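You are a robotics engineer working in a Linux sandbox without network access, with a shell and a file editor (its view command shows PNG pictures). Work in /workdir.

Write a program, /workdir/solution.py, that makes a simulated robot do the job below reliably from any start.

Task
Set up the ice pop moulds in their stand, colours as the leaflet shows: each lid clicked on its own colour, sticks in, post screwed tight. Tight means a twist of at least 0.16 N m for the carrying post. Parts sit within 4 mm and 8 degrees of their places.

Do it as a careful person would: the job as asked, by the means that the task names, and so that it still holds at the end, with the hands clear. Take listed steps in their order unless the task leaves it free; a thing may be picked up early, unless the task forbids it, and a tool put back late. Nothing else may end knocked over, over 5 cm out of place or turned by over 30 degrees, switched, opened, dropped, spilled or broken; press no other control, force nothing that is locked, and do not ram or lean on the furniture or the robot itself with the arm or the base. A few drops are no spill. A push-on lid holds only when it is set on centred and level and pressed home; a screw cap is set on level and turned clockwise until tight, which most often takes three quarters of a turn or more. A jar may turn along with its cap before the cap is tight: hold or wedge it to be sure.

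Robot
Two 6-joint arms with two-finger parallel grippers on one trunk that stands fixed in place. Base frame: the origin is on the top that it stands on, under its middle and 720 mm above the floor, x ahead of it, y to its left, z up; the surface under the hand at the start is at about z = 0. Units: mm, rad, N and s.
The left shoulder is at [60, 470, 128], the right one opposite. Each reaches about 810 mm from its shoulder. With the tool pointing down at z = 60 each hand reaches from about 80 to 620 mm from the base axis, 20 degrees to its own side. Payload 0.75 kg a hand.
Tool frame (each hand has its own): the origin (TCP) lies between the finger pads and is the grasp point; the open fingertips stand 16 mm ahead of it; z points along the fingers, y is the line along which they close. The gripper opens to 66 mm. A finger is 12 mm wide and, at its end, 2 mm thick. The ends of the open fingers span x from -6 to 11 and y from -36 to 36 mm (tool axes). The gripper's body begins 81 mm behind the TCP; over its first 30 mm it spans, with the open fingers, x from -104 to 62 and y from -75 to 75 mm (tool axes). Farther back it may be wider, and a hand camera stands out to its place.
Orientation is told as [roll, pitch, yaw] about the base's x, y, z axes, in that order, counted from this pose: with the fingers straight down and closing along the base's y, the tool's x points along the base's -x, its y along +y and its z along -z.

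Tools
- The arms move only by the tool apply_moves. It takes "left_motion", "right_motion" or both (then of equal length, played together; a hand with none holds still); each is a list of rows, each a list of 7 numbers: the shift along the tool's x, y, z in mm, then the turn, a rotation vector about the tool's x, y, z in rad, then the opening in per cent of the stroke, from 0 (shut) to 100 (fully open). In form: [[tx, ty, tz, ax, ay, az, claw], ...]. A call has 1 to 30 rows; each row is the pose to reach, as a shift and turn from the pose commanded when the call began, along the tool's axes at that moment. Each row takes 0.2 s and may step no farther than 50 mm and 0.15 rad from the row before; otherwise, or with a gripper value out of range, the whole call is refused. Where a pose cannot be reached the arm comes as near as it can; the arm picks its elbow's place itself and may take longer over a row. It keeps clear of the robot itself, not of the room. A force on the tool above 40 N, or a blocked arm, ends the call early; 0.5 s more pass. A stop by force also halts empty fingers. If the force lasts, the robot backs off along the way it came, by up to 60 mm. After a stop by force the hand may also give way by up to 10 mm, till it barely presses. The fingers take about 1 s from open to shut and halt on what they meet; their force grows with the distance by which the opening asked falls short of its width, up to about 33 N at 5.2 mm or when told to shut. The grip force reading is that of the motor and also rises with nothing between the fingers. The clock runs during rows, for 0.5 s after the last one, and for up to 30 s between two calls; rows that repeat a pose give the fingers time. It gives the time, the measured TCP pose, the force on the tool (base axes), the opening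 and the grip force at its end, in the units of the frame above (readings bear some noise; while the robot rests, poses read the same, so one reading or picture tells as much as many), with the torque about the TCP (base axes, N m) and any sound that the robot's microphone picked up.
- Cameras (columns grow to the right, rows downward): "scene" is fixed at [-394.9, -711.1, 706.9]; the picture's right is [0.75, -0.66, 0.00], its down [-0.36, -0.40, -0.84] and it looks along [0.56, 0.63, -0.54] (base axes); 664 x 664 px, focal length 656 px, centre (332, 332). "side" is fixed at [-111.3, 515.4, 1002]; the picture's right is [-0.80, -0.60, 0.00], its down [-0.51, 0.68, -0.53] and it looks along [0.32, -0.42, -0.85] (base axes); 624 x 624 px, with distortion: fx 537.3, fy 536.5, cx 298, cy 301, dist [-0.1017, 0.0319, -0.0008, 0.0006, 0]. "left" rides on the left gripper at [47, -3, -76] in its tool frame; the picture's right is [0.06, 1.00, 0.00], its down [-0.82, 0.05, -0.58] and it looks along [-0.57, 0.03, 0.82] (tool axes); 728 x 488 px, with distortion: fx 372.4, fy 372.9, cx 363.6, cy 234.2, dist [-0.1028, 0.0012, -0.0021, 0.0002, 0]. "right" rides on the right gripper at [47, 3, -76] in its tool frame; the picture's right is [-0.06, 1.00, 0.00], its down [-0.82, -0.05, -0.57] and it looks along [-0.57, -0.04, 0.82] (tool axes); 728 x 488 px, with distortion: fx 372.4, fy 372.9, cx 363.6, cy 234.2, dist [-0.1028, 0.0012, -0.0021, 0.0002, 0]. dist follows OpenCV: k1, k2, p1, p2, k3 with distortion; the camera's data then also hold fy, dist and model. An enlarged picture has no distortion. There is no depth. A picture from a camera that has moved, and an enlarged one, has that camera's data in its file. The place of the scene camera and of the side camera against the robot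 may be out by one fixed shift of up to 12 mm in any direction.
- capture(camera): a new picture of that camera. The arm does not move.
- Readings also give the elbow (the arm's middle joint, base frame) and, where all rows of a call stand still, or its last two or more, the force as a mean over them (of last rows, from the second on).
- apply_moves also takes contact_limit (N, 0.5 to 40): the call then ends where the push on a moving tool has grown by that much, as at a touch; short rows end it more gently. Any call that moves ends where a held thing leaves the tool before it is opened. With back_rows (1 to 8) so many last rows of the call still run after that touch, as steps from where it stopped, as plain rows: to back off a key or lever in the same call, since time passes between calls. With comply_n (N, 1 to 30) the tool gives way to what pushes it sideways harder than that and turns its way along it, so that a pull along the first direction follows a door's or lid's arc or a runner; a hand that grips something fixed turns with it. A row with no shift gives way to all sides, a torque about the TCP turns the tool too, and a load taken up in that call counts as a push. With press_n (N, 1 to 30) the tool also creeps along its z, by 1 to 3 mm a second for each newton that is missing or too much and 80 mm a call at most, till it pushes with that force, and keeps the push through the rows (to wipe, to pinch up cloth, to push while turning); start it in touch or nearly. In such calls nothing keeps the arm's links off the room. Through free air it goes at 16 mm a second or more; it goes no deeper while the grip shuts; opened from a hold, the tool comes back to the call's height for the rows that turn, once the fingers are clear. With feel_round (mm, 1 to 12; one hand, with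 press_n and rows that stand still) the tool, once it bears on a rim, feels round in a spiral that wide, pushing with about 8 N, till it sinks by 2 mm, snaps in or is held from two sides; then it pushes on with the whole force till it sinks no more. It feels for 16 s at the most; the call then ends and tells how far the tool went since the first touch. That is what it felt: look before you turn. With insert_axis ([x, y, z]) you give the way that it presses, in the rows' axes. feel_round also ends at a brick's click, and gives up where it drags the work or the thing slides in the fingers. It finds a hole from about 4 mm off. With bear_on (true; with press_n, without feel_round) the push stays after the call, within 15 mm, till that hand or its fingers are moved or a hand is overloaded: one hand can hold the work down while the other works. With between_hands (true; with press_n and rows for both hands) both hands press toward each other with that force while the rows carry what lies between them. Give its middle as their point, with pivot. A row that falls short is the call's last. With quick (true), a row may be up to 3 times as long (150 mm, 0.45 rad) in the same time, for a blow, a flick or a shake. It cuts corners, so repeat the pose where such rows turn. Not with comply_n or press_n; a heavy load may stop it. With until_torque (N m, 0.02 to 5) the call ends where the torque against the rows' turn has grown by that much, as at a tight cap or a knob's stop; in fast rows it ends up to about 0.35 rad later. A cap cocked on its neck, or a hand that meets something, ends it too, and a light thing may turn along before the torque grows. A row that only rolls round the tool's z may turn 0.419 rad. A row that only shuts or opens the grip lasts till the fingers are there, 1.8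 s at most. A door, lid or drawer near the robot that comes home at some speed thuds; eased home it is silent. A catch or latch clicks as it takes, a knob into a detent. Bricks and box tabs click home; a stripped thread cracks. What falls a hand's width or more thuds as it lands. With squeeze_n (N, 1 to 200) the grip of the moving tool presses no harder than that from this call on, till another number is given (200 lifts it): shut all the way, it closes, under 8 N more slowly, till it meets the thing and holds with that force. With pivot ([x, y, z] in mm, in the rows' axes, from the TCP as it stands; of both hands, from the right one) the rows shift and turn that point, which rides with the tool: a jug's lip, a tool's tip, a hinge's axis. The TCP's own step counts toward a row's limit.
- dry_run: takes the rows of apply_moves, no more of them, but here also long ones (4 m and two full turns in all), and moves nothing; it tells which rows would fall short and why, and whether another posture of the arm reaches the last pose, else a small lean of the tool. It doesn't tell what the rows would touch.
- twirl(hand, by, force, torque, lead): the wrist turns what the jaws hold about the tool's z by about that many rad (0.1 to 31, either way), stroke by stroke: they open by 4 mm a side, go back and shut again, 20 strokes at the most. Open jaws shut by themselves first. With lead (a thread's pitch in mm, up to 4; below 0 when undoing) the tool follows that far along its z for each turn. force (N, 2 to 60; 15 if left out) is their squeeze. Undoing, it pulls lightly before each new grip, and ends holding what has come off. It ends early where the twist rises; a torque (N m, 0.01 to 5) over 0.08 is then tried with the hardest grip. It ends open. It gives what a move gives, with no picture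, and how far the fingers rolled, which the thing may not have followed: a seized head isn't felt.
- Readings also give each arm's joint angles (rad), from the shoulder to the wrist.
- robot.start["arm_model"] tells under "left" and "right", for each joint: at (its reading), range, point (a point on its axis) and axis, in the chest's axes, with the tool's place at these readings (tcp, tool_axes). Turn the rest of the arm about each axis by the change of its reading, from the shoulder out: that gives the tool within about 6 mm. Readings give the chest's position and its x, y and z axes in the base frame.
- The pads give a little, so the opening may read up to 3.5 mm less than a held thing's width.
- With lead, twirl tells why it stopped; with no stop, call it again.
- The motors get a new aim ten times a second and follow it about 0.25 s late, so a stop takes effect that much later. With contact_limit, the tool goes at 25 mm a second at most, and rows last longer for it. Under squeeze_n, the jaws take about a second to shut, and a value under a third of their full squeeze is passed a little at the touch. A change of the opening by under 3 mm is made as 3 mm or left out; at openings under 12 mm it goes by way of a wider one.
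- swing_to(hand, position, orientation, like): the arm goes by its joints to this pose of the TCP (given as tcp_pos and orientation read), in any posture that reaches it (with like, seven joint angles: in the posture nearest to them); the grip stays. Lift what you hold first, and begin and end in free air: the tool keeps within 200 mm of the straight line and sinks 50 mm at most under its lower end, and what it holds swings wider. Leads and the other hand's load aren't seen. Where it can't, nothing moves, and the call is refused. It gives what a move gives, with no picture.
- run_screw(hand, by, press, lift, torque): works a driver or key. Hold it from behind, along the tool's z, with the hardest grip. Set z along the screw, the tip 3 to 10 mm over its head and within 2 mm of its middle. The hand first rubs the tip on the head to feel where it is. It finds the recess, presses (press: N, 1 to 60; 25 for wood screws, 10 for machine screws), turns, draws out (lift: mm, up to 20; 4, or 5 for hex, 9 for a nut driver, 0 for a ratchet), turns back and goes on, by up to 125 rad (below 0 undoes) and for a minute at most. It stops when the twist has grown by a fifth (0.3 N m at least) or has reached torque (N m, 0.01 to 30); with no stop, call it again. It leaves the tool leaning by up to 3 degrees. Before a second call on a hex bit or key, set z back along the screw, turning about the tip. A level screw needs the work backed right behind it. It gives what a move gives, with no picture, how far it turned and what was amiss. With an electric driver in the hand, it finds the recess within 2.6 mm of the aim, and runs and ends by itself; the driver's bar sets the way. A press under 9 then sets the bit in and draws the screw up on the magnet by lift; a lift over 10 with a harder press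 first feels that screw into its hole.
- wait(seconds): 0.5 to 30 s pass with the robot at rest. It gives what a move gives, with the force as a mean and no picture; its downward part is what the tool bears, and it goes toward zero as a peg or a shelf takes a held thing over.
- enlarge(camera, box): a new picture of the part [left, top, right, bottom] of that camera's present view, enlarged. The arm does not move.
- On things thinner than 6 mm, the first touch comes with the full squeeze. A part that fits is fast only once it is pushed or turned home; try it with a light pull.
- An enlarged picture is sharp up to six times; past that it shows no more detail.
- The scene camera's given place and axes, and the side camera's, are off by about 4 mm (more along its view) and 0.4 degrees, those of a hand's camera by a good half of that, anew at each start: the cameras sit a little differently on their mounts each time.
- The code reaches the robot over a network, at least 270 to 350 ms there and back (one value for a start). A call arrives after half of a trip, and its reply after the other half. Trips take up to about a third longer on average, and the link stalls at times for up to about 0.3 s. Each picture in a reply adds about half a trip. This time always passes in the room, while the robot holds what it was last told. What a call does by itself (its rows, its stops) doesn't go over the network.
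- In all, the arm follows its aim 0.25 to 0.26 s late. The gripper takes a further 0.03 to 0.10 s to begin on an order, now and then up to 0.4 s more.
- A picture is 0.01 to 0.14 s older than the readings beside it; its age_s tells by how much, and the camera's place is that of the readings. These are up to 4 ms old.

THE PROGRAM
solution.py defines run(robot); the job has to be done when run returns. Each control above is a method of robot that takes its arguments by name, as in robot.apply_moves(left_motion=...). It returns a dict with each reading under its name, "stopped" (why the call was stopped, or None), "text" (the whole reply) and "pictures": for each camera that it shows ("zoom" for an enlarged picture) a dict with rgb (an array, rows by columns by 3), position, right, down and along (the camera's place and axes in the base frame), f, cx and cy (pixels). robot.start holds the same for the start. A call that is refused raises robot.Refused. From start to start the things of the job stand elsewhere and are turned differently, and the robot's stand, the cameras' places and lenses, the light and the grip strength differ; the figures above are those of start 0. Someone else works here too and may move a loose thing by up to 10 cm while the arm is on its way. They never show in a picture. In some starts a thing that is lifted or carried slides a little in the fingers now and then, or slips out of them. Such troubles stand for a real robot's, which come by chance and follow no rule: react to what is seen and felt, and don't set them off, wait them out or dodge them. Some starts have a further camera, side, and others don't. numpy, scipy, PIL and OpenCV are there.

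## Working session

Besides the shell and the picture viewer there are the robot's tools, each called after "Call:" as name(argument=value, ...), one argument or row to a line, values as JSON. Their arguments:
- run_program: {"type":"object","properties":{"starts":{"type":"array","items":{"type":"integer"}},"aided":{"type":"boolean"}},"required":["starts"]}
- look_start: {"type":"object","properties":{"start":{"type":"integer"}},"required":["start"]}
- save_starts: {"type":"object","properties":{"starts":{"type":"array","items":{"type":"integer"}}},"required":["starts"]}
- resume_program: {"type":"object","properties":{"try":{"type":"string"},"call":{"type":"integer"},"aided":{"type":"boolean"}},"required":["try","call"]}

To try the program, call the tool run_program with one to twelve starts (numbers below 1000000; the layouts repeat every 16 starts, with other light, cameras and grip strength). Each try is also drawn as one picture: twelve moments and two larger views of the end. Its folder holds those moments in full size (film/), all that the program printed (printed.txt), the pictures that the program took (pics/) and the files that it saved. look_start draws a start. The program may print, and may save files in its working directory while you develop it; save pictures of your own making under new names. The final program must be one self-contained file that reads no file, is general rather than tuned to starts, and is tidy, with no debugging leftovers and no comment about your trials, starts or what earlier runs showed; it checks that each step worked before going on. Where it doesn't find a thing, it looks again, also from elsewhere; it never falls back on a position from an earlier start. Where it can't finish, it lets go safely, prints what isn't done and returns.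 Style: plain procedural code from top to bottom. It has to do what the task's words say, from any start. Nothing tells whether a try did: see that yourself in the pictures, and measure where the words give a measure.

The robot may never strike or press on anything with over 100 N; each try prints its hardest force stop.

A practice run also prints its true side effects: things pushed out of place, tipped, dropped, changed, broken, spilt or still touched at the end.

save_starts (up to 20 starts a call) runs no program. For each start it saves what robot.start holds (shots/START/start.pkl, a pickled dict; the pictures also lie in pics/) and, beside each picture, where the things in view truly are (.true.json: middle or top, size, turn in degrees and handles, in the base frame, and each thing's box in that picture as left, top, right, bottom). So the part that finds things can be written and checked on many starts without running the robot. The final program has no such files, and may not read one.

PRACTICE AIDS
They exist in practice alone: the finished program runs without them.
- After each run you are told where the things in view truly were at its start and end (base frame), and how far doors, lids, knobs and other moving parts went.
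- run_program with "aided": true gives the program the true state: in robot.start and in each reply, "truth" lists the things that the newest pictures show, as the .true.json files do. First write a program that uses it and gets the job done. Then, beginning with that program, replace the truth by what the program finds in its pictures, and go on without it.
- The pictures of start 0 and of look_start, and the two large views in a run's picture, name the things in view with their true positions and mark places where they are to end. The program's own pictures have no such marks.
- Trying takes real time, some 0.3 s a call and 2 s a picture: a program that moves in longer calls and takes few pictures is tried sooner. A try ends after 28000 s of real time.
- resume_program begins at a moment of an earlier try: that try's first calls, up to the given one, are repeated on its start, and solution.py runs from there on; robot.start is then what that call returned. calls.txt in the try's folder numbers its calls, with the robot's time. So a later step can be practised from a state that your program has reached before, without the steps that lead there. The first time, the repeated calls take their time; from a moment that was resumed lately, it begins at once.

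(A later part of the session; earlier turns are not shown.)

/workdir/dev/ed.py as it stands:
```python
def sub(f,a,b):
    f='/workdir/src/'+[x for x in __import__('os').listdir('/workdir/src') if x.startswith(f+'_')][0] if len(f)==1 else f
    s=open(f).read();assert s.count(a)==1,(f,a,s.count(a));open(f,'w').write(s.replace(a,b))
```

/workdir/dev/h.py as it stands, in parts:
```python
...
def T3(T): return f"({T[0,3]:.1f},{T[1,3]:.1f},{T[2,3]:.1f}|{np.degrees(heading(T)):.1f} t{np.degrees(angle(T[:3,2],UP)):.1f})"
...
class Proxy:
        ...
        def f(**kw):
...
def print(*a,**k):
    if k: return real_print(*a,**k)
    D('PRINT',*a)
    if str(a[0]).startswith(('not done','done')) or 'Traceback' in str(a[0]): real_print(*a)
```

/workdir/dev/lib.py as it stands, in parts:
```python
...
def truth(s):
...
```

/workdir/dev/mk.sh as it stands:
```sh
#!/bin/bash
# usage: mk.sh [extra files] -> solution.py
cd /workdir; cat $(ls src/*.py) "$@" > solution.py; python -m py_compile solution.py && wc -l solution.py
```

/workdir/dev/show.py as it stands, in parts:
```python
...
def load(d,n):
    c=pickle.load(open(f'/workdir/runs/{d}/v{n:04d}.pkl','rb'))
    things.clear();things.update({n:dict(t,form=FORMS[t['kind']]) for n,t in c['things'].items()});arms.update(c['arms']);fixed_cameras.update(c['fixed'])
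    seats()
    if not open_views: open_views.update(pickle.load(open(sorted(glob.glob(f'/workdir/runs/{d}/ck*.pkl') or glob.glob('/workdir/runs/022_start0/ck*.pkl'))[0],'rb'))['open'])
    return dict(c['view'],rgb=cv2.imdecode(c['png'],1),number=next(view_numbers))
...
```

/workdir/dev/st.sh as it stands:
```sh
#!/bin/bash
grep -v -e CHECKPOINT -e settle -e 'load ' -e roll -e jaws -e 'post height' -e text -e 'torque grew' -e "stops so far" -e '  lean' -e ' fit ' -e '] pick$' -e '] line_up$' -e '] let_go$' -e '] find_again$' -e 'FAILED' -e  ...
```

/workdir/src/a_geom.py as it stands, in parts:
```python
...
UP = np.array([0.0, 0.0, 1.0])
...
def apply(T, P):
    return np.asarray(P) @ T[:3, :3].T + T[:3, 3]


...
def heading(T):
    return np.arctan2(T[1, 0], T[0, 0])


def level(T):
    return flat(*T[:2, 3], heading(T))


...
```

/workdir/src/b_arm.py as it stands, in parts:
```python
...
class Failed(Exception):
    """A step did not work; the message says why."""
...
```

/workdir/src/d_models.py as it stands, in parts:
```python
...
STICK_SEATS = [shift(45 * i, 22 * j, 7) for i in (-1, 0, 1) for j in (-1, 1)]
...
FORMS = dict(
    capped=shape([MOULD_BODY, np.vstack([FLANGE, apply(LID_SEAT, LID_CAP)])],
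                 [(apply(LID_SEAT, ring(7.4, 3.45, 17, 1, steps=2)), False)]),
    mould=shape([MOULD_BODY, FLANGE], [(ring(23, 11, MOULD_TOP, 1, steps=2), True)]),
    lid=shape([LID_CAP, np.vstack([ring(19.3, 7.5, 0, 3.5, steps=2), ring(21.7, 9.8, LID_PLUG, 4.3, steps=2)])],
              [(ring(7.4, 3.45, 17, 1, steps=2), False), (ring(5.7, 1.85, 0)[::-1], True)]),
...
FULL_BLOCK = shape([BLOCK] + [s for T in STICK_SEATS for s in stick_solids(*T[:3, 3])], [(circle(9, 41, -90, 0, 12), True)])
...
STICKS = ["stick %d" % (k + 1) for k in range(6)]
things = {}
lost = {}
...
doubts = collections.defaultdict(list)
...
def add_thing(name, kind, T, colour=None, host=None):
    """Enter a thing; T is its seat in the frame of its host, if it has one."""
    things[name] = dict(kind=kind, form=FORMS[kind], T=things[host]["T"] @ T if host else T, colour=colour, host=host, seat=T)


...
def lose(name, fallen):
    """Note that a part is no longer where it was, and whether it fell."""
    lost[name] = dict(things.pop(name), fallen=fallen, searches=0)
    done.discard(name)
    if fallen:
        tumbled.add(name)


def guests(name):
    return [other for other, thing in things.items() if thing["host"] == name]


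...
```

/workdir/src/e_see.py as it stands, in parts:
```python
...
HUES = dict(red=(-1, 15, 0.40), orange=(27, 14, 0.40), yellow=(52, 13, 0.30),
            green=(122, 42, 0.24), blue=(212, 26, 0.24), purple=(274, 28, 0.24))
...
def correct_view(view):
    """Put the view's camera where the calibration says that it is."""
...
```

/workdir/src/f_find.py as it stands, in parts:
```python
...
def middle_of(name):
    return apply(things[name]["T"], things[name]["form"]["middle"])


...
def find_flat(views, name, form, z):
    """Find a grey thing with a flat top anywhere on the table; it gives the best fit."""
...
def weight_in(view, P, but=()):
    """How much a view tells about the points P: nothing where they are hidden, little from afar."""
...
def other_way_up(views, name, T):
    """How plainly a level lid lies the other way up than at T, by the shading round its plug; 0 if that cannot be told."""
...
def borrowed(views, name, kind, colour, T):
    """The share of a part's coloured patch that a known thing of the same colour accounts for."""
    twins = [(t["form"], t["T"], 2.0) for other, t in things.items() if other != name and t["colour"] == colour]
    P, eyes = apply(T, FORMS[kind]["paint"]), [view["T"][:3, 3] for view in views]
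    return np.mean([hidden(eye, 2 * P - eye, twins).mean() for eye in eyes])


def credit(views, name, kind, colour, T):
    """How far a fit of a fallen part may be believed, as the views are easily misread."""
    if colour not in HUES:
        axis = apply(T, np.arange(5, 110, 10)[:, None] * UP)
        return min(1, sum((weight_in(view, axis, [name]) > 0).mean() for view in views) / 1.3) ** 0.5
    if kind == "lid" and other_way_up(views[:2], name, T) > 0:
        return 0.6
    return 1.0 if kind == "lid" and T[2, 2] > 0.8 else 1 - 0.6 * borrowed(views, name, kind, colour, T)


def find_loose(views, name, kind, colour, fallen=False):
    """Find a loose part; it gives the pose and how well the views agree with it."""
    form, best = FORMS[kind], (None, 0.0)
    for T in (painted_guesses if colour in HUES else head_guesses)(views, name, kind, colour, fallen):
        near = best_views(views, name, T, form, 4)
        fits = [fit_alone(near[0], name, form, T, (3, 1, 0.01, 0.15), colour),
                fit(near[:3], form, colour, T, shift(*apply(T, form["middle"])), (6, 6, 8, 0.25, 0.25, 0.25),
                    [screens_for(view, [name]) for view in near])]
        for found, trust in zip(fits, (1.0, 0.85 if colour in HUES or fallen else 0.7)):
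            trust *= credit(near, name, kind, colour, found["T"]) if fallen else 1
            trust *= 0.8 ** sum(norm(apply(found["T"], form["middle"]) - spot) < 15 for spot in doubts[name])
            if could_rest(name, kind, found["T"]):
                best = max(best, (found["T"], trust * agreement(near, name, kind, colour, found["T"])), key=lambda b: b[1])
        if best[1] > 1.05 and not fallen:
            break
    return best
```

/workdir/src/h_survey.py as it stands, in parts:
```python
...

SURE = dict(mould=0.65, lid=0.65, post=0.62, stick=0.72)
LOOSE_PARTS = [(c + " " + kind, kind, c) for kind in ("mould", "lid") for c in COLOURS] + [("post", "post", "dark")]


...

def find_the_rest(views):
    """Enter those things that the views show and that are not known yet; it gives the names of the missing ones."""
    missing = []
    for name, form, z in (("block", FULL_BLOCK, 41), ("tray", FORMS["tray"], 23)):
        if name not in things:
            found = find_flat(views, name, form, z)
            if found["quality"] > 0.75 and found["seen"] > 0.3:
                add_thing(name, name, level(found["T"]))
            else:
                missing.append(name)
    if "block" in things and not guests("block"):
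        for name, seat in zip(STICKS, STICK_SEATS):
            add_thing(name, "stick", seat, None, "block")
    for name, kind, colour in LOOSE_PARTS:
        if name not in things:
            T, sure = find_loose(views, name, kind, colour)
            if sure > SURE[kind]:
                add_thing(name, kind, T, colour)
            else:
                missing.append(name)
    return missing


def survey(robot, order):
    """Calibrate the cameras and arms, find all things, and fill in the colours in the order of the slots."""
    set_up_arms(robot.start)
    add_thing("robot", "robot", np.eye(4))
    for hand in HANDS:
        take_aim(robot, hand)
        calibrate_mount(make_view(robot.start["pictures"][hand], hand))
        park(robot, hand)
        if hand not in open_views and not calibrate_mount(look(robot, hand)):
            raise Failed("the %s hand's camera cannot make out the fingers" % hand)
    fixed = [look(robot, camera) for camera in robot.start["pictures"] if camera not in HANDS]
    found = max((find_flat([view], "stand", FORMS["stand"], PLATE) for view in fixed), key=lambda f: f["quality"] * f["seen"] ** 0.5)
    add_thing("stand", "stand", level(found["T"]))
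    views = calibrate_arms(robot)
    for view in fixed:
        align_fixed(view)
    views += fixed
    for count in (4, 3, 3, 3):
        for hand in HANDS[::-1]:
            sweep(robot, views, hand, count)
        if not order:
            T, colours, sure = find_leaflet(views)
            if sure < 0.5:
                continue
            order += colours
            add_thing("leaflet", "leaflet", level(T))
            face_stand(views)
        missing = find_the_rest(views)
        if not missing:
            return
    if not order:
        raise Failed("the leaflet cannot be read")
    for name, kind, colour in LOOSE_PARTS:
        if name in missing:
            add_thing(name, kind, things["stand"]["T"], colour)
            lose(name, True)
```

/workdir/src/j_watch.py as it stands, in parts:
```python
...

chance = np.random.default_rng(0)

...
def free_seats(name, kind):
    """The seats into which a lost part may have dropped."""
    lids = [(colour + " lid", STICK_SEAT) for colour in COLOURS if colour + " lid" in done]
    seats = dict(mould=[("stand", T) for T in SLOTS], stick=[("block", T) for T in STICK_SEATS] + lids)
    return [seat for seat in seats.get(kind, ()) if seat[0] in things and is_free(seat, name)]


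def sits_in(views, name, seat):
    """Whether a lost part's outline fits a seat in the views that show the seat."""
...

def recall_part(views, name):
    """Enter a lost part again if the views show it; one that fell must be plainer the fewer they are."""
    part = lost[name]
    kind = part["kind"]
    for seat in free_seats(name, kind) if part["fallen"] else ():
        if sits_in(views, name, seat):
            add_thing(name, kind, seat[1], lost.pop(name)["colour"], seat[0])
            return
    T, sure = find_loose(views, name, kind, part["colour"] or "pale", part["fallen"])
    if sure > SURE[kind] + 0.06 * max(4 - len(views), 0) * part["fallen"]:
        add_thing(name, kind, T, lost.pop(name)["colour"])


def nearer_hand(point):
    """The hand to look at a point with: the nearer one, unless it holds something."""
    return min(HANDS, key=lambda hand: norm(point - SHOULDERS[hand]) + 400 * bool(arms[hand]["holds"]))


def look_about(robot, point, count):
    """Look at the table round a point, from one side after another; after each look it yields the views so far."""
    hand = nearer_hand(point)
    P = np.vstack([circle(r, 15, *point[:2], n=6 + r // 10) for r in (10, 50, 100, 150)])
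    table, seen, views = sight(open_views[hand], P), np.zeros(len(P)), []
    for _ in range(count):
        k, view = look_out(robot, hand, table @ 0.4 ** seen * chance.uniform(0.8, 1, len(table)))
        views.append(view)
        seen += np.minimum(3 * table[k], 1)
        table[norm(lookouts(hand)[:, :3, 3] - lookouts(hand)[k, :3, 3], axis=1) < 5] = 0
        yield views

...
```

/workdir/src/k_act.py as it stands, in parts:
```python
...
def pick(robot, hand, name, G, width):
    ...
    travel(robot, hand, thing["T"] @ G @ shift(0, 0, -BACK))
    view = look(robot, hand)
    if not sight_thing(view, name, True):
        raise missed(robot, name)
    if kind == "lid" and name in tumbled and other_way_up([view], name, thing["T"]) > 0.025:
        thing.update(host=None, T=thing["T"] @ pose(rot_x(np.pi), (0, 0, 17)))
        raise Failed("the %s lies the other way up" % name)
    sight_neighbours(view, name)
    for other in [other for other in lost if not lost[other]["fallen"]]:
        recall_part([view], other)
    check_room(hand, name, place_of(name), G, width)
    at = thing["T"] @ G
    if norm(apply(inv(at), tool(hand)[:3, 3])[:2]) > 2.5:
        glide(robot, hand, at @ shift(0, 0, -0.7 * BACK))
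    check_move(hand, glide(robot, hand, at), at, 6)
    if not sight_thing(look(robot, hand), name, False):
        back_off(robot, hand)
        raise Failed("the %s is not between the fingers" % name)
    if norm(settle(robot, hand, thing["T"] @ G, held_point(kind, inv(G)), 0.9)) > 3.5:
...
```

```bash
cd /workdir && cat > /tmp/e.py <<'E'
exec(open('/workdir/dev/ed.py').read())
s=open('/workdir/src/f_find.py').read()
a=s.index('def credit');b=s.index('def find_loose')
s=s[:a]+'''def credit(views, name, kind, colour, T, fallen):
    """How far a fit may be believed, given the ways in which the views are easily misread."""
    if colour not in HUES:
        axis = apply(T, np.arange(5, 110, 10)[:, None] * UP)
        return min(1, sum((weight_in(view, axis, [name]) > 0).mean() for view in views) / 1.3) ** 0.5 if fallen else 1.0
    if kind == "lid" and fallen and other_way_up(views[:2], name, T) > 0:
        return 0.6
    return 1.0 if kind == "lid" and fallen and T[2, 2] > 0.8 else 1 - 0.6 * borrowed(views, name, kind, colour, T)


'''+s[b:]
open('/workdir/src/f_find.py','w').write(s)
sub('f','''credit(near, name, kind, colour, found["T"]) if fallen else 1''','''credit(near, name, kind, colour, found["T"], fallen)''')
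s=open('/workdir/src/j_watch.py').read()
a=s.index('def recall_part');b=s.index('def nearer_hand')
s=s[:a]+'''def recall_part(views, name):
    """Enter a lost part if the views show it; it must be the plainer the fewer they are.

    If both parts of a colour are lost, the plainer one is entered first, as one may be taken for the other.
    """
    part = lost[name]
    for seat in free_seats(name, part["kind"]) if part["fallen"] else ():
        if sits_in(views, name, seat):
            add_thing(name, part["kind"], seat[1], lost.pop(name)["colour"], seat[0])
            return
    colour = part["colour"] or "pale"
    kin = [other for other in lost if lost[other]["colour"] == colour] or [name]
    while kin:
        found = {other: find_loose(views, other, lost[other]["kind"], colour, lost[other]["fallen"]) for other in kin}
        best = max(kin, key=lambda other: found[other][1])
        (T, sure), part = found[best], lost[best]
        if sure < SURE[part["kind"]] + (0.06 if part["fallen"] else 0.04) * max(4 - len(views), 0):
            return
        add_thing(best, part["kind"], T, lost.pop(best)["colour"])
        kin.remove(best)


def recall_parts(views, names):
    for name in names:
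        if name in lost:
            recall_part(views, name)


'''+s[b:]
open('/workdir/src/j_watch.py','w').write(s)
sub('k','''    for other in [other for other in lost if not lost[other]["fallen"]]:
        recall_part([view], other)
''','''    recall_parts([view], [other for other in lost if not lost[other]["fallen"]])
''')
s=open('/workdir/src/h_survey.py').read()
a=s.index('def find_the_rest');b=s.index('def survey')
s=s[:a]+'''def find_the_rest(views):
    """Enter those things that the views show and that are not known yet; it tells whether all are known then."""
    for name, form, z in (("block", FULL_BLOCK, 41), ("tray", FORMS["tray"], 23)):
        if name not in things:
            found = find_flat(views, name, form, z)
            if found["quality"] > 0.75 and found["seen"] > 0.3:
                add_thing(name, name, level(found["T"]))
    if "block" in things and not guests("block"):
        for name, seat in zip(STICKS, STICK_SEATS):
            add_thing(name, "stick", seat, None, "block")
    recall_parts(views, list(lost))
    return not lost and "block" in things and "tray" in things


'''+s[b:]
open('/workdir/src/h_survey.py','w').write(s)
sub('h','''    views += fixed
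''','''    views += fixed
    for name, kind, colour in LOOSE_PARTS:
        add_thing(name, kind, things["stand"]["T"], colour)
        lose(name, False)
''')
sub('h','''        missing = find_the_rest(views)
        if not missing:
            return
''','''        if find_the_rest(views):
            return
''')
sub('h','''    for name, kind, colour in LOOSE_PARTS:
        if name in missing:
            add_thing(name, kind, things["stand"]["T"], colour)
            lose(name, True)
''','''    if "block" not in things:
        raise Failed("the block with the sticks cannot be found")
    for part in lost.values():
        part["fallen"] = True
''')
sub('h','''SURE = dict(mould=0.65, lid=0.65, post=0.62, stick=0.72)
''','')
sub('j','''chance = np''','''SURE = dict(mould=0.65, lid=0.65, post=0.62, stick=0.72)

chance = np''')
E
python3 /tmp/e.py; cat > dev/t39.py <<'E'
# survey finder regression on the stored views of runs: t39.py 046 040 ...
import sys
exec(open('/workdir/dev/show.py').read())
import re
for d in sorted(sum((glob.glob(f'/workdir/runs/{a}*') for a in sys.argv[1:]),[])):
    d=d.split('/')[-1];s=int(d.split('start')[1])
    ns=sorted(int(f[-8:-4]) for f in glob.glob(f'/workdir/runs/{d}/v*.pkl'))
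    cs=[(n,pickle.load(open(f'/workdir/runs/{d}/v{n:04d}.pkl','rb'))['things']) for n in ns[:45]]
    last=next(n for n,c in cs if 'leaflet' in c);ns=[n for n in ns if n<last]
    vs=[load(d,n) for n in ns];load(d,last);t0=time.time()
    for v in vs: correct_view(v)
    for n in list(things):
        if n not in('robot','stand','leaflet'): things.pop(n)
    lost.clear();doubts.clear()
    for name,kind,colour in LOOSE_PARTS: add_thing(name,kind,things['stand']['T'],colour);lose(name,False)
    ok=find_the_rest(vs);tr,st=truth(s)
    print(d,len(vs),ok,list(lost),round(time.time()-t0),[(n,(middle_of(n)-tr[n]['centre']).round().tolist()) for n in tr if n in things and (norm(middle_of(n)-tr[n]['centre'])>10 or abs((np.degrees(heading(things[n]['T']))-tr[n]['yaw']+90)%180-90)>6)],[n for n,t in things.items() if t['T'][2,2]<-0.5],T3(things['post']['T']) if 'post' in things else '',flush=True)
E
timeout 570 python3 dev/t39.py 046 040
```

```text
040_start23 20 True [] 50 [] [] (122.5,-74.2,7.6|-14.7 t86.2)
040_start24 20 True [] 43 [('red mould', [10.0, -2.0, 2.0])] [] (288.5,-359.1,7.4|70.8 t86.0)
040_start25 20 True [] 42 [] [] (409.2,-136.3,7.7|-48.2 t86.2)
040_start48 20 True [] 43 [] [] (270.4,-490.8,7.5|117.4 t86.2)
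046_start55 20 True [] 35 [] [] (122.3,-74.3,7.5|-14.8 t86.1)
046_start56 20 True [] 47 [] [] (289.9,-358.1,7.5|71.0 t86.1)
046_start57 20 True [] 52 [] [] (408.0,-137.6,7.6|-48.2 t86.1)
046_start58 20 True [] 55 [] [] (520.9,-407.9,7.3|-145.1 t86.1)
```

```bash
cd /workdir && cat dev/drop.py; cat dev/ev2.sh; cat dev/exp15.py; grep -l "held thing left" runs/*/dev.txt | tr '\n' ' '
```

```text
DROP=dict(p=dict(post=.4,mould=.3,lid=.3,stick=.3),armed=False,rng=None,count=collections.Counter())
def arm_drop(robot,hand,*a):
    if DROP['rng'] is None: DROP['rng']=np.random.default_rng(int(abs(robot.start['pictures']['scene']['position'][0])*1000))
    n=arms[hand]['holds']
    DROP['armed']=DROP['count'][n]<1 and DROP['rng'].random()<DROP['p'][things[n]['kind']]
wrapf('line_up',None,arm_drop)
real_getattr=Proxy.__getattr__
def dropping(s,k):
    f=real_getattr(s,k)
    if k!='apply_moves': return f
    def g(**kw):
        key=next(x for x in kw if x.endswith('_motion'));rows=kw[key];hand=key[:-7]
        if not (DROP['armed'] and arms[hand]['holds'] and len(rows)>5): return f(**kw)
        if len(rows)==18 and DROP['rng'].random()<.4: return f(**kw)
        DROP['armed']=False;DROP['count'][arms[hand]['holds']]+=1
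        i=int(DROP['rng'].integers(0,len(rows)-3));w=min(100,100*(arms[hand]['span']+12)/66)
        rows=[r[:6]+[0 if j<i else w] for j,r in enumerate(rows[:i+2])]
        D('DROP',arms[hand]['holds'],'row',i)
        o=f(**{key:rows});D('  dropped at',o[hand+'_tcp_pos'])
        o=dict(f(**{key:[[0]*6+[0]]*2}));o['stopped']='dropped'
        return o
    return g
Proxy.__getattr__=dropping
#!/bin/bash
# usage: ev2.sh RUNDIR : story of troubles
grep -e FAILED -e '!! [as]' -e LOST -e REFUSED -e CRASH -e 'PUT' -e 'PRINT no ' -e DROP -e 'dropped at' -e 'recall .* (' /workdir/runs/$1/dev.txt | grep -v -e "'heard'" -e 'torque grew' -e "None {'stops so far" -e 'slipped out' -e ' DROP ' | sed -e 's/FAILED in//' -e 's/^\[\([0-9]*\) [0-9]*\] */\1 /' | cut -c1-110
def real_run(robot):
    restore('/workdir/runs/043_start50/ck0531.pkl',robot);STATE['fits']=0;order=STATE['extra']['order'];lost.clear();tries.clear()
    for f in (lid_tasks,mould_tasks,lid_tasks): work_off(robot,f,order)
    inspect_stand(robot)
wrapf('send',lambda o,r,h,a,**k:'press_n' in k and D('  pressed',T3(tool(h)),o[h+'_ft_force']),lambda r,h,a,**k:'press_n' in k and D('  from',T3(tool(h))))
runs/037_start34/dev.txt runs/037_start35/dev.txt runs/040_start48/dev.txt runs/043_start49/dev.txt runs/043_start50/dev.txt runs/045_start50/dev.txt runs/046_start55/dev.txt 
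```

```bash
cd /workdir && sed -i 's/p=dict(post=.4,mould=.3,lid=.3,stick=.3)/p=dict(post=.25,mould=.1,lid=.12,stick=.2)/' dev/drop.py && dev/mk.sh dev/h.py dev/drop.py
```

```text
2541 solution.py
```

Call:
run_program(
  starts=[59,60,61,62],
)

```text
start 59: the program ran to its end; ended at 4049 s after 1603 calls; force stops 0; side effects: none; picture: runs/047_start59/film.png
truly, at the start (base frame, mm): red mould middle [449.0, 208.0, 44.0], turned 115.0 degrees; pop stick middle [232.0, -185.0, 61.0], turned -90.0 degrees; orange mould middle [282.0, 516.0, 44.0], turned 22.0 degrees; pop stick middle [232.0, -230.0, 61.0], turned -90.0 degrees; yellow mould middle [2.0, 200.0, 44.0], turned 61.0 degrees; pop stick middle [232.0, -275.0, 61.0], turned -90.0 degrees; green mould middle [399.0, 289.0, 44.0], turned -22.0 degrees; pop stick middle [188.0, -185.0, 61.0], turned -90.0 degrees; blue mould middle [434.0, 420.0, 44.0], turned 63.0 degrees; pop stick middle [188.0, -230.0, 61.0], turned -90.0 degrees; purple mould middle [43.0, 306.0, 44.0], turned 49.0 degrees; pop stick middle [188.0, -275.0, 61.0], turned -90.0 degrees; red lid middle [449.0, -270.0, 9.0], turned -175.0 degrees; orange lid middle [85.0, -345.0, 9.0], turned -172.0 degrees; yellow lid middle [492.0, -138.0, 9.0], turned -140.0 degrees; green lid middle [390.0, -1.0, 9.0], turned -48.0 degrees
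truly, at the end (base frame, mm): red mould middle [315.0, 154.0, 52.0], turned -90.0 degrees; pop stick middle [235.0, 154.0, 94.0], turned 92.0 degrees; orange mould middle [107.0, -91.0, 13.0], turned -91.0 degrees; pop stick middle [237.0, -168.0, 47.0], turned -74.0 degrees; yellow mould middle [315.0, -15.0, 52.0], turned 90.0 degrees; pop stick middle [235.0, -15.0, 94.0], turned 88.0 degrees; green mould middle [235.0, 154.0, 52.0], turned -90.0 degrees; pop stick middle [315.0, 154.0, 94.0], turned -89.0 degrees; blue mould middle [235.0, 70.0, 52.0], turned 90.0 degrees; pop stick middle [235.0, 70.0, 94.0], turned 90.0 degrees; purple mould middle [235.0, -15.0, 52.0], turned 89.0 degrees; pop stick middle [315.0, -15.0, 94.0], turned 90.0 degrees; red lid middle [315.0, 154.0, 98.0], turned 90.0 degrees; orange lid middle [99.0, -343.0, 28.0], turned 158.0 degrees; yellow lid middle [315.0, -15.0, 98.0], turned -90.0 degrees; green lid middle [235.0, 154.0, 98.0], turned -90.0 degrees
not done: the orange lid is not clicked on; the orange lid has no stick

start 60: the program ran to its end; ended at 4666 s after 1574 calls; force stops 2, the hardest at 40 N; side effects: none; picture: runs/047_start60/film.png
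truly, at the start (base frame, mm): red mould middle [428.0, 380.0, 44.0], turned 20.0 degrees; pop stick middle [247.0, -257.0, 61.0], turned -91.0 degrees; orange mould middle [423.0, 42.0, 44.0], turned 133.0 degrees; pop stick middle [245.0, -302.0, 61.0], turned -91.0 degrees; yellow mould middle [146.0, -6.0, 44.0], turned -40.0 degrees; pop stick middle [244.0, -347.0, 61.0], turned -91.0 degrees; green mould middle [432.0, 125.0, 44.0], turned 91.0 degrees; pop stick middle [203.0, -256.0, 61.0], turned -91.0 degrees; blue mould middle [25.0, 256.0, 44.0], turned -91.0 degrees; pop stick middle [201.0, -301.0, 61.0], turned -91.0 degrees; purple mould middle [413.0, 233.0, 44.0], turned -62.0 degrees; pop stick middle [200.0, -346.0, 61.0], turned -91.0 degrees; red lid middle [66.0, -316.0, 9.0], turned 39.0 degrees; orange lid middle [483.0, -285.0, 9.0], turned -40.0 degrees; yellow lid middle [337.0, -361.0, 9.0], turned -30.0 degrees; green lid middle [223.0, -463.0, 9.0], turned -89.0 degrees
truly, at the end (base frame, mm): red mould middle [315.0, 56.0, 52.0], turned 90.0 degrees; pop stick middle [316.0, 56.0, 94.0], turned 90.0 degrees; orange mould middle [315.0, -29.0, 52.0], turned 90.0 degrees; pop stick middle [315.0, -29.0, 94.0], turned 90.0 degrees; yellow mould middle [315.0, -115.0, 52.0], turned -90.0 degrees; pop stick middle [235.0, -29.0, 94.0], turned 90.0 degrees; green mould middle [235.0, 55.0, 52.0], turned 90.0 degrees; pop stick middle [280.0, 20.0, 72.0], turned 98.0 degrees; blue mould middle [235.0, -29.0, 52.0], turned 90.0 degrees; pop stick middle [235.0, 55.0, 94.0], turned -91.0 degrees; purple mould middle [235.0, -114.0, 52.0], turned -90.0 degrees; pop stick middle [210.0, -346.0, 89.0], turned -91.0 degrees; red lid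 middle [315.0, 56.0, 98.0], turned 90.0 degrees; orange lid middle [315.0, -29.0, 98.0], turned -90.0 degrees; yellow lid middle [315.0, -115.0, 98.0], turned -90.0 degrees; green lid middle [235.0, 55.0, 98.0], turned 89.0 degrees
not done: the yellow lid has no stick

start 61: the program ran to its end; ended at 2812 s after 1068 calls; force stops 0; side effects: none; picture: runs/047_start61/film.png
truly, at the start (base frame, mm): red mould middle [363.0, 529.0, 44.0], turned 111.0 degrees; pop stick middle [153.0, -118.0, 61.0], turned -94.0 degrees; orange mould middle [141.0, 152.0, 44.0], turned 143.0 degrees; pop stick middle [149.0, -162.0, 61.0], turned -94.0 degrees; yellow mould middle [277.0, 520.0, 44.0], turned 169.0 degrees; pop stick middle [146.0, -207.0, 61.0], turned -94.0 degrees; green mould middle [410.0, 66.0, 44.0], turned -120.0 degrees; pop stick middle [109.0, -114.0, 61.0], turned -94.0 degrees; blue mould middle [425.0, 370.0, 44.0], turned -147.0 degrees; pop stick middle [105.0, -159.0, 61.0], turned -94.0 degrees; purple mould middle [76.0, 242.0, 44.0], turned -152.0 degrees; pop stick middle [102.0, -204.0, 61.0], turned -94.0 degrees; red lid middle [572.0, -236.0, 9.0], turned -146.0 degrees; orange lid middle [340.0, -255.0, 9.0], turned -81.0 degrees; yellow lid middle [391.0, -55.0, 9.0], turned 102.0 degrees; green lid middle [461.0, -109.0, 9.0], turned 78.0 degrees
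truly, at the end (base frame, mm): red mould middle [314.0, 155.0, 52.0], turned 91.0 degrees; pop stick middle [314.0, 70.0, 94.0], turned 90.0 degrees; orange mould middle [314.0, 69.0, 52.0], turned -90.0 degrees; pop stick middle [235.0, 71.0, 94.0], turned -89.0 degrees; yellow mould middle [316.0, -14.0, 52.0], turned 90.0 degrees; pop stick middle [236.0, -14.0, 94.0], turned -92.0 degrees; green mould middle [236.0, 156.0, 52.0], turned -90.0 degrees; pop stick middle [315.0, 155.0, 94.0], turned 90.0 degrees; blue mould middle [235.0, 71.0, 52.0], turned 90.0 degrees; pop stick middle [236.0, 156.0, 94.0], turned -91.0 degrees; purple mould middle [236.0, -15.0, 52.0], turned -90.0 degrees; pop stick middle [316.0, -15.0, 94.0], turned 90.0 degrees; red lid middle [314.0, 155.0, 98.0], turned -90.0 degrees; orange lid middle [314.0, 69.0, 98.0], turned 90.0 degrees; yellow lid middle [316.0, -14.0, 98.0], turned 90.0 degrees; green lid middle [236.0, 156.0, 98.0], turned 89.0 degrees
done

start 62: the program ran to its end; ended at 4099 s after 1379 calls; force stops 0; side effects: none; picture: runs/047_start62/film.png
truly, at the start (base frame, mm): red mould middle [124.0, 140.0, 44.0], turned -108.0 degrees; pop stick middle [225.0, -170.0, 61.0], turned -89.0 degrees; orange mould middle [415.0, 217.0, 44.0], turned -28.0 degrees; pop stick middle [226.0, -215.0, 61.0], turned -89.0 degrees; yellow mould middle [422.0, 308.0, 44.0], turned -70.0 degrees; pop stick middle [226.0, -260.0, 61.0], turned -89.0 degrees; green mould middle [444.0, 433.0, 44.0], turned 78.0 degrees; pop stick middle [181.0, -170.0, 61.0], turned -89.0 degrees; blue mould middle [168.0, 286.0, 44.0], turned 126.0 degrees; pop stick middle [182.0, -215.0, 61.0], turned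 -89.0 degrees; purple mould middle [420.0, 57.0, 44.0], turned -93.0 degrees; pop stick middle [182.0, -260.0, 61.0], turned -89.0 degrees; red lid middle [423.0, -287.0, 9.0], turned 30.0 degrees; orange lid middle [45.0, -173.0, 9.0], turned 176.0 degrees; yellow lid middle [326.0, -346.0, 9.0], turned 176.0 degrees; green lid middle [308.0, -265.0, 9.0], turned -8.0 degrees
truly, at the end (base frame, mm): red mould middle [301.0, 144.0, 52.0], turned -85.0 degrees; pop stick middle [221.0, 136.0, 94.0], turned 95.0 degrees; orange mould middle [309.0, 60.0, 52.0], turned -85.0 degrees; pop stick middle [298.0, 92.0, 115.0], turned -84.0 degrees; yellow mould middle [317.0, -24.0, 52.0], turned -85.0 degrees; pop stick middle [229.0, 53.0, 94.0], turned 95.0 degrees; green mould middle [221.0, 136.0, 52.0], turned 95.0 degrees; pop stick middle [302.0, 144.0, 94.0], turned 95.0 degrees; blue mould middle [229.0, 53.0, 52.0], turned 95.0 degrees; pop stick middle [220.0, 197.0, 13.0], turned 57.0 degrees; purple mould middle [236.0, -32.0, 52.0], turned 95.0 degrees; pop stick middle [309.0, 60.0, 106.0], turned 95.0 degrees; red lid middle [301.0, 144.0, 98.0], turned 95.0 degrees; orange lid middle [309.0, 60.0, 98.0], turned 96.0 degrees; yellow lid middle [317.0, -24.0, 98.0], turned -85.0 degrees; green lid middle [221.0, 136.0, 98.0], turned 95.0 degrees
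not done: the yellow lid has no stick; the purple lid has no stick
```

```bash
cd /workdir; for s in 59 61; do echo "== $s"; dev/ev2.sh 047_start$s; done
```

```text
== 59
41 LOST red mould False
41 LOST orange mould False
41 LOST yellow mould False
41 LOST green mould False
41 LOST blue mould False
41 LOST purple mould False
41 LOST red lid False
41 LOST orange lid False
41 LOST yellow lid False
41 LOST green lid False
41 LOST blue lid False
41 LOST purple lid False
41 LOST post False
68 recall red mould (449.3,210.0,-0.7|115.1 t0.9) in None.
68 recall orange mould (280.3,517.7,1.2|22.4 t0.0) in None.
68 recall yellow mould (1.5,200.3,0.4|61.0 t0.3) in None.
68 recall green mould (398.3,292.0,-0.4|158.5 t0.4) in None.
68 recall blue mould (432.1,420.4,-2.1|63.5 t0.8) in None.
68 recall purple mould (42.0,306.7,0.5|49.5 t0.5) in None.
68 recall post (108.0,-183.6,7.2|-164.5 t86.1) in None.
80 dropped at [69.8, -121.4, 143.9]
82 LOST post True
87 recall post (111.6,-185.6,7.9|-161.2 t86.1) in None.
468 dropped at [116.4, -90.0, 86.7]
470 LOST blue lid True
475 recall blue lid (107.0,-88.5,-1.4|-0.5 t0.4) in None.
507 !! apply_moves None {'right hand out of reach, approached as far as the arm can': "row 3 (row 3: the arm w
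509 pick the right hand did not get there (None)
512 !! apply_moves None {'right hand out of reach, approached as far as the arm can': "row 3 (row 3: the arm w
514 pick the right hand did not get there (None)
522 !! apply_moves stopped in row 5 (right hand): the held thing left the tool; the commanded pose is now the 
522 dropped at [90.7, -333.7, 122.9]
524 LOST orange lid True
578 find_again the orange lid cannot be found
631 find_again the orange lid cannot be found
778 dropped at [270.0, -154.8, 241.2]
780 LOST stick 4 True
785 recall stick 4 (289.8,-152.1,38.6|-72.9 t85.3) in None.
855 recall orange lid (102.1,-356.8,17.0|66.3 t179.8) in None.
858 LOST orange lid False
858 drag the orange lid is not where it was
911 find_again the orange lid cannot be found
962 recall orange lid (318.6,70.6,64.3|92.7 t11.9) in None.
969 LOST orange lid False
969 pick the orange lid is not where it was
1019 find_again the orange lid cannot be found
1027 recall orange lid (322.2,69.2,77.8|89.9 t26.8) in None.
1073 put the orange lid did not go in
1107 put the orange lid did not go in
1141 put the orange lid did not go in
1175 put the orange lid did not go in
1209 put the orange lid did not go in
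1246 put the orange lid did not go in
1283 put the orange lid did not go in
1317 put the orange lid did not go in
1317 PUT DOWN
1346 put the orange lid did not go in
1367 LOST orange lid True
1367 put the orange lid did not stay in its place
1424 find_again the orange lid cannot be found
1456 recall orange lid (93.9,-342.4,23.2|-119.4 t111.5) in None.
1475 LOST orange lid False
1475 drag the orange lid is not where it was
1529 find_again the orange lid cannot be found
1585 find_again the orange lid cannot be found
== 61
43 LOST red mould False
43 LOST orange mould False
43 LOST yellow mould False
43 LOST green mould False
43 LOST blue mould False
43 LOST purple mould False
43 LOST red lid False
43 LOST orange lid False
43 LOST yellow lid False
43 LOST green lid False
43 LOST blue lid False
43 LOST purple lid False
43 LOST post False
68 recall red mould (356.1,531.9,-0.5|111.0 t0.3) in None.
68 recall orange mould (138.1,154.4,-0.7|143.4 t0.1) in None.
68 recall yellow mould (271.1,523.1,0.0|168.6 t0.2) in None.
68 recall green mould (407.6,66.2,-1.4|58.5 t0.5) in None.
68 recall blue mould (418.8,375.2,-0.9|33.3 t0.5) in None.
68 recall purple mould (71.9,242.6,0.4|28.5 t0.5) in None.
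68 recall post (244.8,-279.6,8.7|166.3 t86.8) in None.
167 put the yellow mould did not go in
242 dropped at [231.0, 64.0, 110.6]
245 put the blue mould did not go in
403 dropped at [297.7, 147.3, 146.8]
405 LOST green lid True
454 find_again the green lid cannot be found
479 LOST purple lid True
479 put the purple lid did not stay in its place
487 recall green lid (232.4,159.3,77.3|90.1 t4.9) in None.
496 recall purple lid (240.5,-10.3,91.9|90.6 t14.0) in None.
596 LOST green lid False
596 pick the green lid is not where it was
647 find_again the green lid cannot be found
698 find_again the green lid cannot be found
784 dropped at [160.7, -79.7, 242.1]
786 LOST stick 3 True
791 recall stick 3 (204.3,-206.3,2.6|-28.4 t89.9) in None.
919 recall green lid (268.1,152.3,79.3|86.5 t166.5) in None.
929 !! apply_moves stopped in row 9 (left hand): the held thing left the tool; the commanded pose is now the m
930 LOST green lid True
937 recall green lid (279.9,133.5,59.5|100.4 t0.5) in None.
945 LOST green lid True
951 recall green lid (280.7,183.7,58.0|92.7 t1.2) in None.
```

```bash
cd /workdir && sed -i "s/grep -v -e \"'heard'\"/awk -F'[[ ]' '\$2>75' | grep -v -e \"'heard'\"/" dev/ev2.sh && dev/st.sh 047_start59 495 530 | cut -c1-200; grep -n "out of reach" runs/047_start59/dev.txt | head -2 | cut -c1-500; python3 dev/show.py 047_start59:508,519,524-540,858 -c 4 -s 0.5 -r 1
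```

```text
495 lower 1 -> 1.2 True F [ 3.2 -7.8  2.1]
496 !! apply_moves None {'heard': 'snap'}
497 press 22 (239.0,70.8,112.1|179.9 t172.0) F [-0.2, 2.3, 27.7]
500 plan orange lid (86.9,-344.8,-0.1|8.3 t0.2) 3.5 right x16 None (110.0,-90.0,0.0|-90.0 t0.0)
507 !! apply_moves None {'right hand out of reach, approached as far as the arm can': "row 3 (row 3: the arm would meet the robot's body; short by 9.0
509 PRINT the right hand did not get there (None)
509 plan orange lid (89.1,-346.8,-0.7|8.1 t0.4) 5.0 right x16 None (110.0,-90.0,0.0|-90.0 t0.0)
512 !! apply_moves None {'right hand out of reach, approached as far as the arm can': "row 3 (row 3: the arm would meet the robot's body; short by 7.0
514 PRINT the right hand did not get there (None)
514 plan orange lid (89.5,-346.6,-0.7|8.1 t0.9) 5.1 right x33 None (110.0,-90.0,0.0|120.0 t0.0)
521 DROP orange lid row 7
522 !! apply_moves stopped in row 5 (right hand): the held thing left the tool; the commanded pose is now the measured one {'stopped in row 5 (right h
522 dropped at [90.7, -333.7, 122.9]
524 LOST orange lid True
524 PRINT the orange lid slipped out of the fingers
433:[507 1318]   !! apply_moves None {'right hand out of reach, approached as far as the arm can': "row 3 (row 3: the arm would meet the robot's body; short by 9.0 mm and 0.0 rad)"}
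440:[512 1327]   !! apply_moves None {'right hand out of reach, approached as far as the arm can': "row 3 (row 3: the arm would meet the robot's body; short by 7.0 mm and 0.0 rad)"}
```

View /workdir/v/a.png

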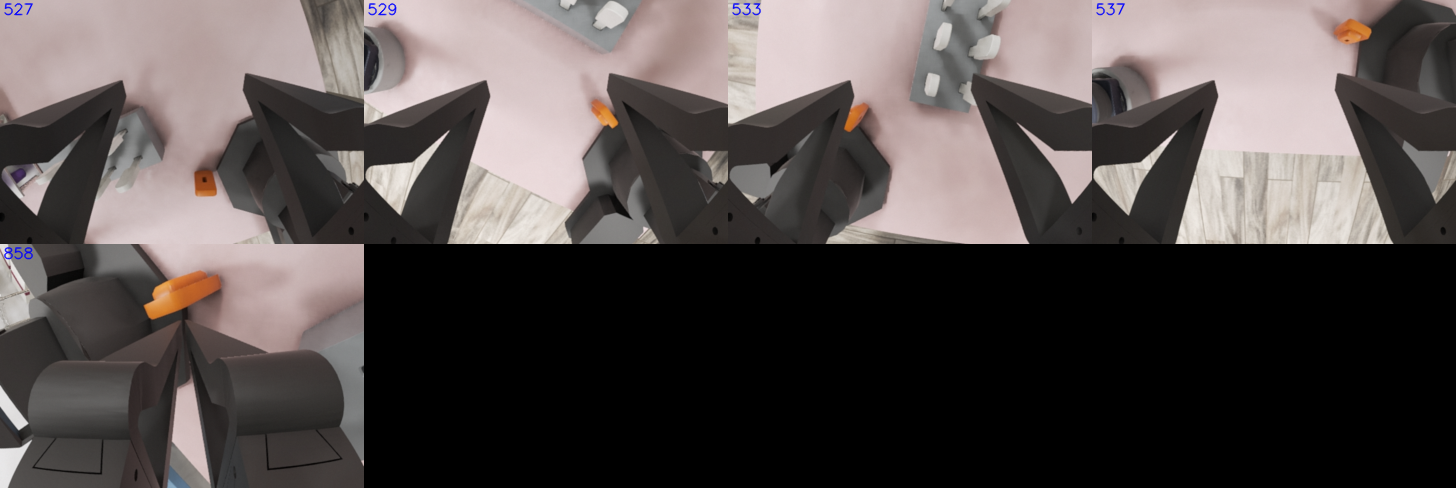

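```bash
cd /workdir && dev/st.sh 047_start61 395 600 | cut -c1-130 | grep -v "lower\|press\|snap"; dev/st.sh 047_start61 915 1000 | cut -c1-130| grep -v "lower\|press\|snap"; python3 dev/show.py 047_start61:406-420,479,596,925 -c 4 -s 0.5 -r 1
```

```text
402 DROP green lid row 13
403 dropped at [297.7, 147.3, 146.8]
405 LOST green lid True
405 PRINT the green lid slipped out of the fingers
454 PRINT the green lid cannot be found
454 plan purple lid (385.5,-326.2,-0.1|154.4 t0.2) 0.5 right y0 purple mould (233.1,-11.0,87.9|-89.7 t1.3)
479 LOST purple lid True
479 PRINT the purple lid did not stay in its place
487 recall green lid (232.4,159.3,77.3|90.1 t4.9) in None.
496 recall purple lid (240.5,-10.3,91.9|90.6 t14.0) in None.
496 plan purple lid (240.5,-10.3,91.9|90.6 t14.0) 0.9 left y0 purple mould (240.8,-13.3,89.5|90.3 t0.7)
517 plan orange lid (337.2,-250.0,-1.3|99.1 t0.9) 2.5 right y0 None (110.0,30.0,0.0|150.0 t0.0)
538 plan orange lid (109.4,30.2,0.3|149.9 t2.5) 1.1 left x-5 orange mould (313.8,74.2,87.2|-89.9 t0.8)
567 plan blue lid (178.6,-366.4,-0.7|123.3 t0.1) 2.9 right x16 blue mould (234.6,72.0,87.2|-90.1 t0.4)
590 plan green lid (232.4,159.3,77.3|90.1 t4.9) 5.3 left x0 green mould (234.0,159.4,88.6|90.5 t1.0)
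596 LOST green lid False
596 PRINT the green lid is not where it was
919 recall green lid (268.1,152.3,79.3|86.5 t166.5) in None.
919 plan green lid (268.1,152.3,79.3|86.5 t166.5) 12.9 left x-135 None (430.0,261.5,15.4|0.0 t90.6)
929 !! apply_moves stopped in row 9 (left hand): the held thing left the tool; the commanded pose is now the measured one {'stoppe
930 LOST green lid True
930 PRINT the green lid slipped out of the fingers
937 recall green lid (279.9,133.5,59.5|100.4 t0.5) in None.
937 DRAG green lid (279.9,133.5,59.5|100.4 t0.5) ('left', array([ 0.21, -0.21, -0.96]), array([ 0., 60.,  0.]))
945 LOST green lid True
951 recall green lid (280.7,183.7,58.0|92.7 t1.2) in None.
951 plan green lid (280.7,183.7,58.0|92.7 t1.2) 2.0 left x-5 green mould (234.2,158.8,89.9|90.5 t1.7)
971 plan stick 3 (206.5,-205.3,-4.0|-28.6 t89.2) 19.3 right x-110 None (156.8,63.0,3.9|60.0 t90.0)
994 plan stick 3 (160.0,62.4,-2.4|60.1 t86.1) 6.0 left x45 green lid (231.3,158.7,39.4|-91.2 t0.7)
```

View /workdir/v/a.png

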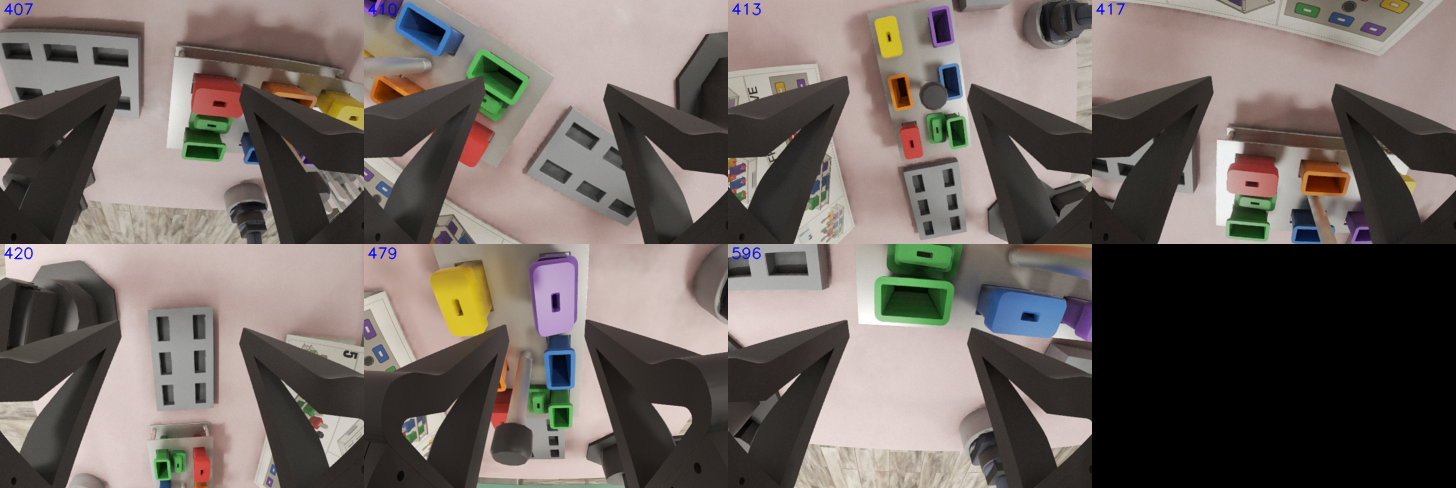

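```bash
cd /workdir && for d in 037_start34 037_start35 040_start48 046_start55; do echo == $d; grep -n "held thing left" runs/$d/dev.txt | cut -d: -f1 | while read n; do sed -n "$((n-25)),$((n+6))p" runs/$d/dev.txt | grep -v " fit \|settle\|CHECK" | grep "plan\|jaws\|held thing\|load\|lower\|line_up" | tail -5 | cut -c1-120; c=$(sed -n "${n}p" runs/$d/dev.txt | sed 's/^\[\([0-9]*\).*/\1/'); grep -A0 "^ *$c\b" runs/$d/calls.txt | cut -c1-200; echo; done; done; head -c 600 runs/046_start55/calls.txt
```

```text
== 037_start34
[285 736]   jaws left 42.0 -> 41.8 0.0
[287 738] plan red lid (534.5,-327.7,0.3|53.9 t0.1) 2.0 right y0 None (110.0,0.0,0.0|0.0 t0.0)
[299 769]   jaws right 0 -> 30.8 33.3
[300 771] line_up
[301 774]   !! apply_moves stopped in row 10 (right hand): the held thing left the tool; the commanded pose is now the m
301 774.4 s apply_moves

== 037_start35
[159 432]   jaws right 44.0 -> 43.8 0.0
[161 435] plan yellow mould (481.4,317.1,0.1|169.4 t0.6) 1.5 left y0 None (110.0,-60.0,0.0|0.0 t0.0)
[171 459]   jaws left 0 -> 30.8 32.7
[172 461] line_up
[175 474]   !! apply_moves stopped in row 6 (left hand): the held thing left the tool; the commanded pose is now the mea
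175 474.3 s apply_moves

[529 1292]   lower 1 -> 2.2 True F [2.5 3.1 3.9]
[532 1297]   jaws right 42.0 -> 41.9 0.0
[534 1300] plan orange lid (197.8,-472.2,1.7|62.9 t0.2) 3.8 right x16 orange mould (317.8,-32.6,89.8|89.7 t0.4)
[542 1320]   jaws right 0 -> 55.9 33.3
[543 1323]   !! apply_moves stopped in row 7 (right hand): the held thing left the tool; the commanded pose is now the m
543 1322.7 s apply_moves

== 040_start48
86 284.0 s apply_moves

[368 969] plan green lid (473.5,-253.5,0.1|120.3 t0.1) 2.0 right y0 None (110.0,-90.0,0.0|0.0 t0.0)
[376 993]   jaws right 0 -> 30.9 32.8
[377 995] line_up
[381 1007]   load True [ 4.8  0.2 30.1] axis [  0.1  -0.3 -57.3]
[382 1010]   !! apply_moves stopped in row 4 (right hand): the held thing left the tool; the commanded pose is now the m
382 1009.6 s apply_moves

== 046_start55
150 470.8 s apply_moves

1 1.0 s swing_to
2 5.7 s apply_moves
3 8.5 s apply_moves
4 9.6 s swing_to
5 14.2 s apply_moves
6 18.4 s apply_moves
7 18.8 s capture
8 19.7 s capture
9 30.3 s apply_moves
10 34.8 s apply_moves
11 37.1 s apply_moves
12 37.5 s capture
13 42.6 s apply_moves
14 46.2 s apply_moves
15 46.6 s capture
16 51.7 s apply_moves
17 52.8 s apply_moves
18 53.1 s capture
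19 58.5 s apply_moves
20 62.1 s apply_moves
21 62.5 s capture
22 67.7 s apply_moves
23 72.2 s apply_moves
24 74.5 s apply_moves
25 74.8 s capture
26 80.0 s apply_moves
27 83.6 s apply_moves
28 88.0 s apply_moves
29 90.7 s apply_moves
30 91.1 ssed: invalid option -- '1'
Usage: sed [OPTION]... {script-only-if-no-other-script} [input-file]...

  -n, --quiet, --silent
                 suppress automatic printing of pattern space
      --debug
                 annotate program execution
  -e script, --expression=script
                 add the script to the commands to be executed
  -f script-file, --file=script-file
                 add the contents of script-file to the commands to be executed
  --follow-symlinks
                 follow symlinks when processing in place
  -i[SUFFIX], --in-place[=SUFFIX]
                 edit files in place (makes backup if SUFFIX supplied)
  -l N, --line-length=N
                 specify the desired line-wrap length for the 'l' command
  --posix
                 disable all GNU extensions.
  -E, -r, --regexp-extended
                 use extended regular expressions in the script
                 (for portability use POSIX -E).
  -s, --separate
                 consider files as separate rather than as a single,
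                 continuous long stream.
      --sandbox
                 operate in sandbox mode (disable e/r/w commands).
  -u, --unbuffered
                 load minimal amounts of data from the input files and flush
                 the output buffers more often
  -z, --null-data
                 separate lines by NUL characters
      --help     display this help and exit
      --version  output version information and exit

If no -e, --expression, -f, or --file option is given, then the first
non-option argument is taken as the sed script to interpret.  All
remaining arguments are names of input files; if no input files are
specified, then the standard input is read.

GNU sed home page: <https://www.gnu.org/software/sed/>.
General help using GNU software: <https://www.gnu.org/gethelp/>.
sed: invalid option -- '3'
Usage: sed [OPTION]... {script-only-if-no-other-script} [input-file]...

  -n, --quiet, --silent
                 suppress automatic printing of pattern space
      --debug
                 annotate program execution
  -e script, --expression=script
                 add the script to the commands to be executed
  -f script-file, --file=script-file
                 add the contents of script-file to the commands to be executed
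  --follow-symlinks
                 follow symlinks when processing in place
  -i[SUFFIX], --in-place[=SUFFIX]
                 edit files in place (makes backup if SUFFIX supplied)
  -l N, --line-length=N
                 specify the desired line-wrap length for the 'l' command
  --posix
                 disable all GNU extensions.
  -E, -r, --regexp-extended
                 use extended regular expressions in the script
                 (for portability use POSIX -E).
  -s, --separate
                 consider files as separate rather than as a single,
                 continuous long stream.
      --sandbox
                 operate in sandbox mode (disable e/r/w commands).
  -u, --unbuffered
                 load minimal amounts of data from the input files and flush
                 the output buffers more often
  -z, --null-data
                 separate lines by NUL characters
      --help     display this help and exit
      --version  output version information and exit

If no -e, --expression, -f, or --file option is given, then the first
non-option argument is taken as the sed script to interpret.  All
remaining arguments are names of input files; if no input files are
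specified, then the standard input is read.

GNU sed home page: <https://www.gnu.org/software/sed/>.
General help using GNU software: <https://www.gnu.org/gethelp/>.
```

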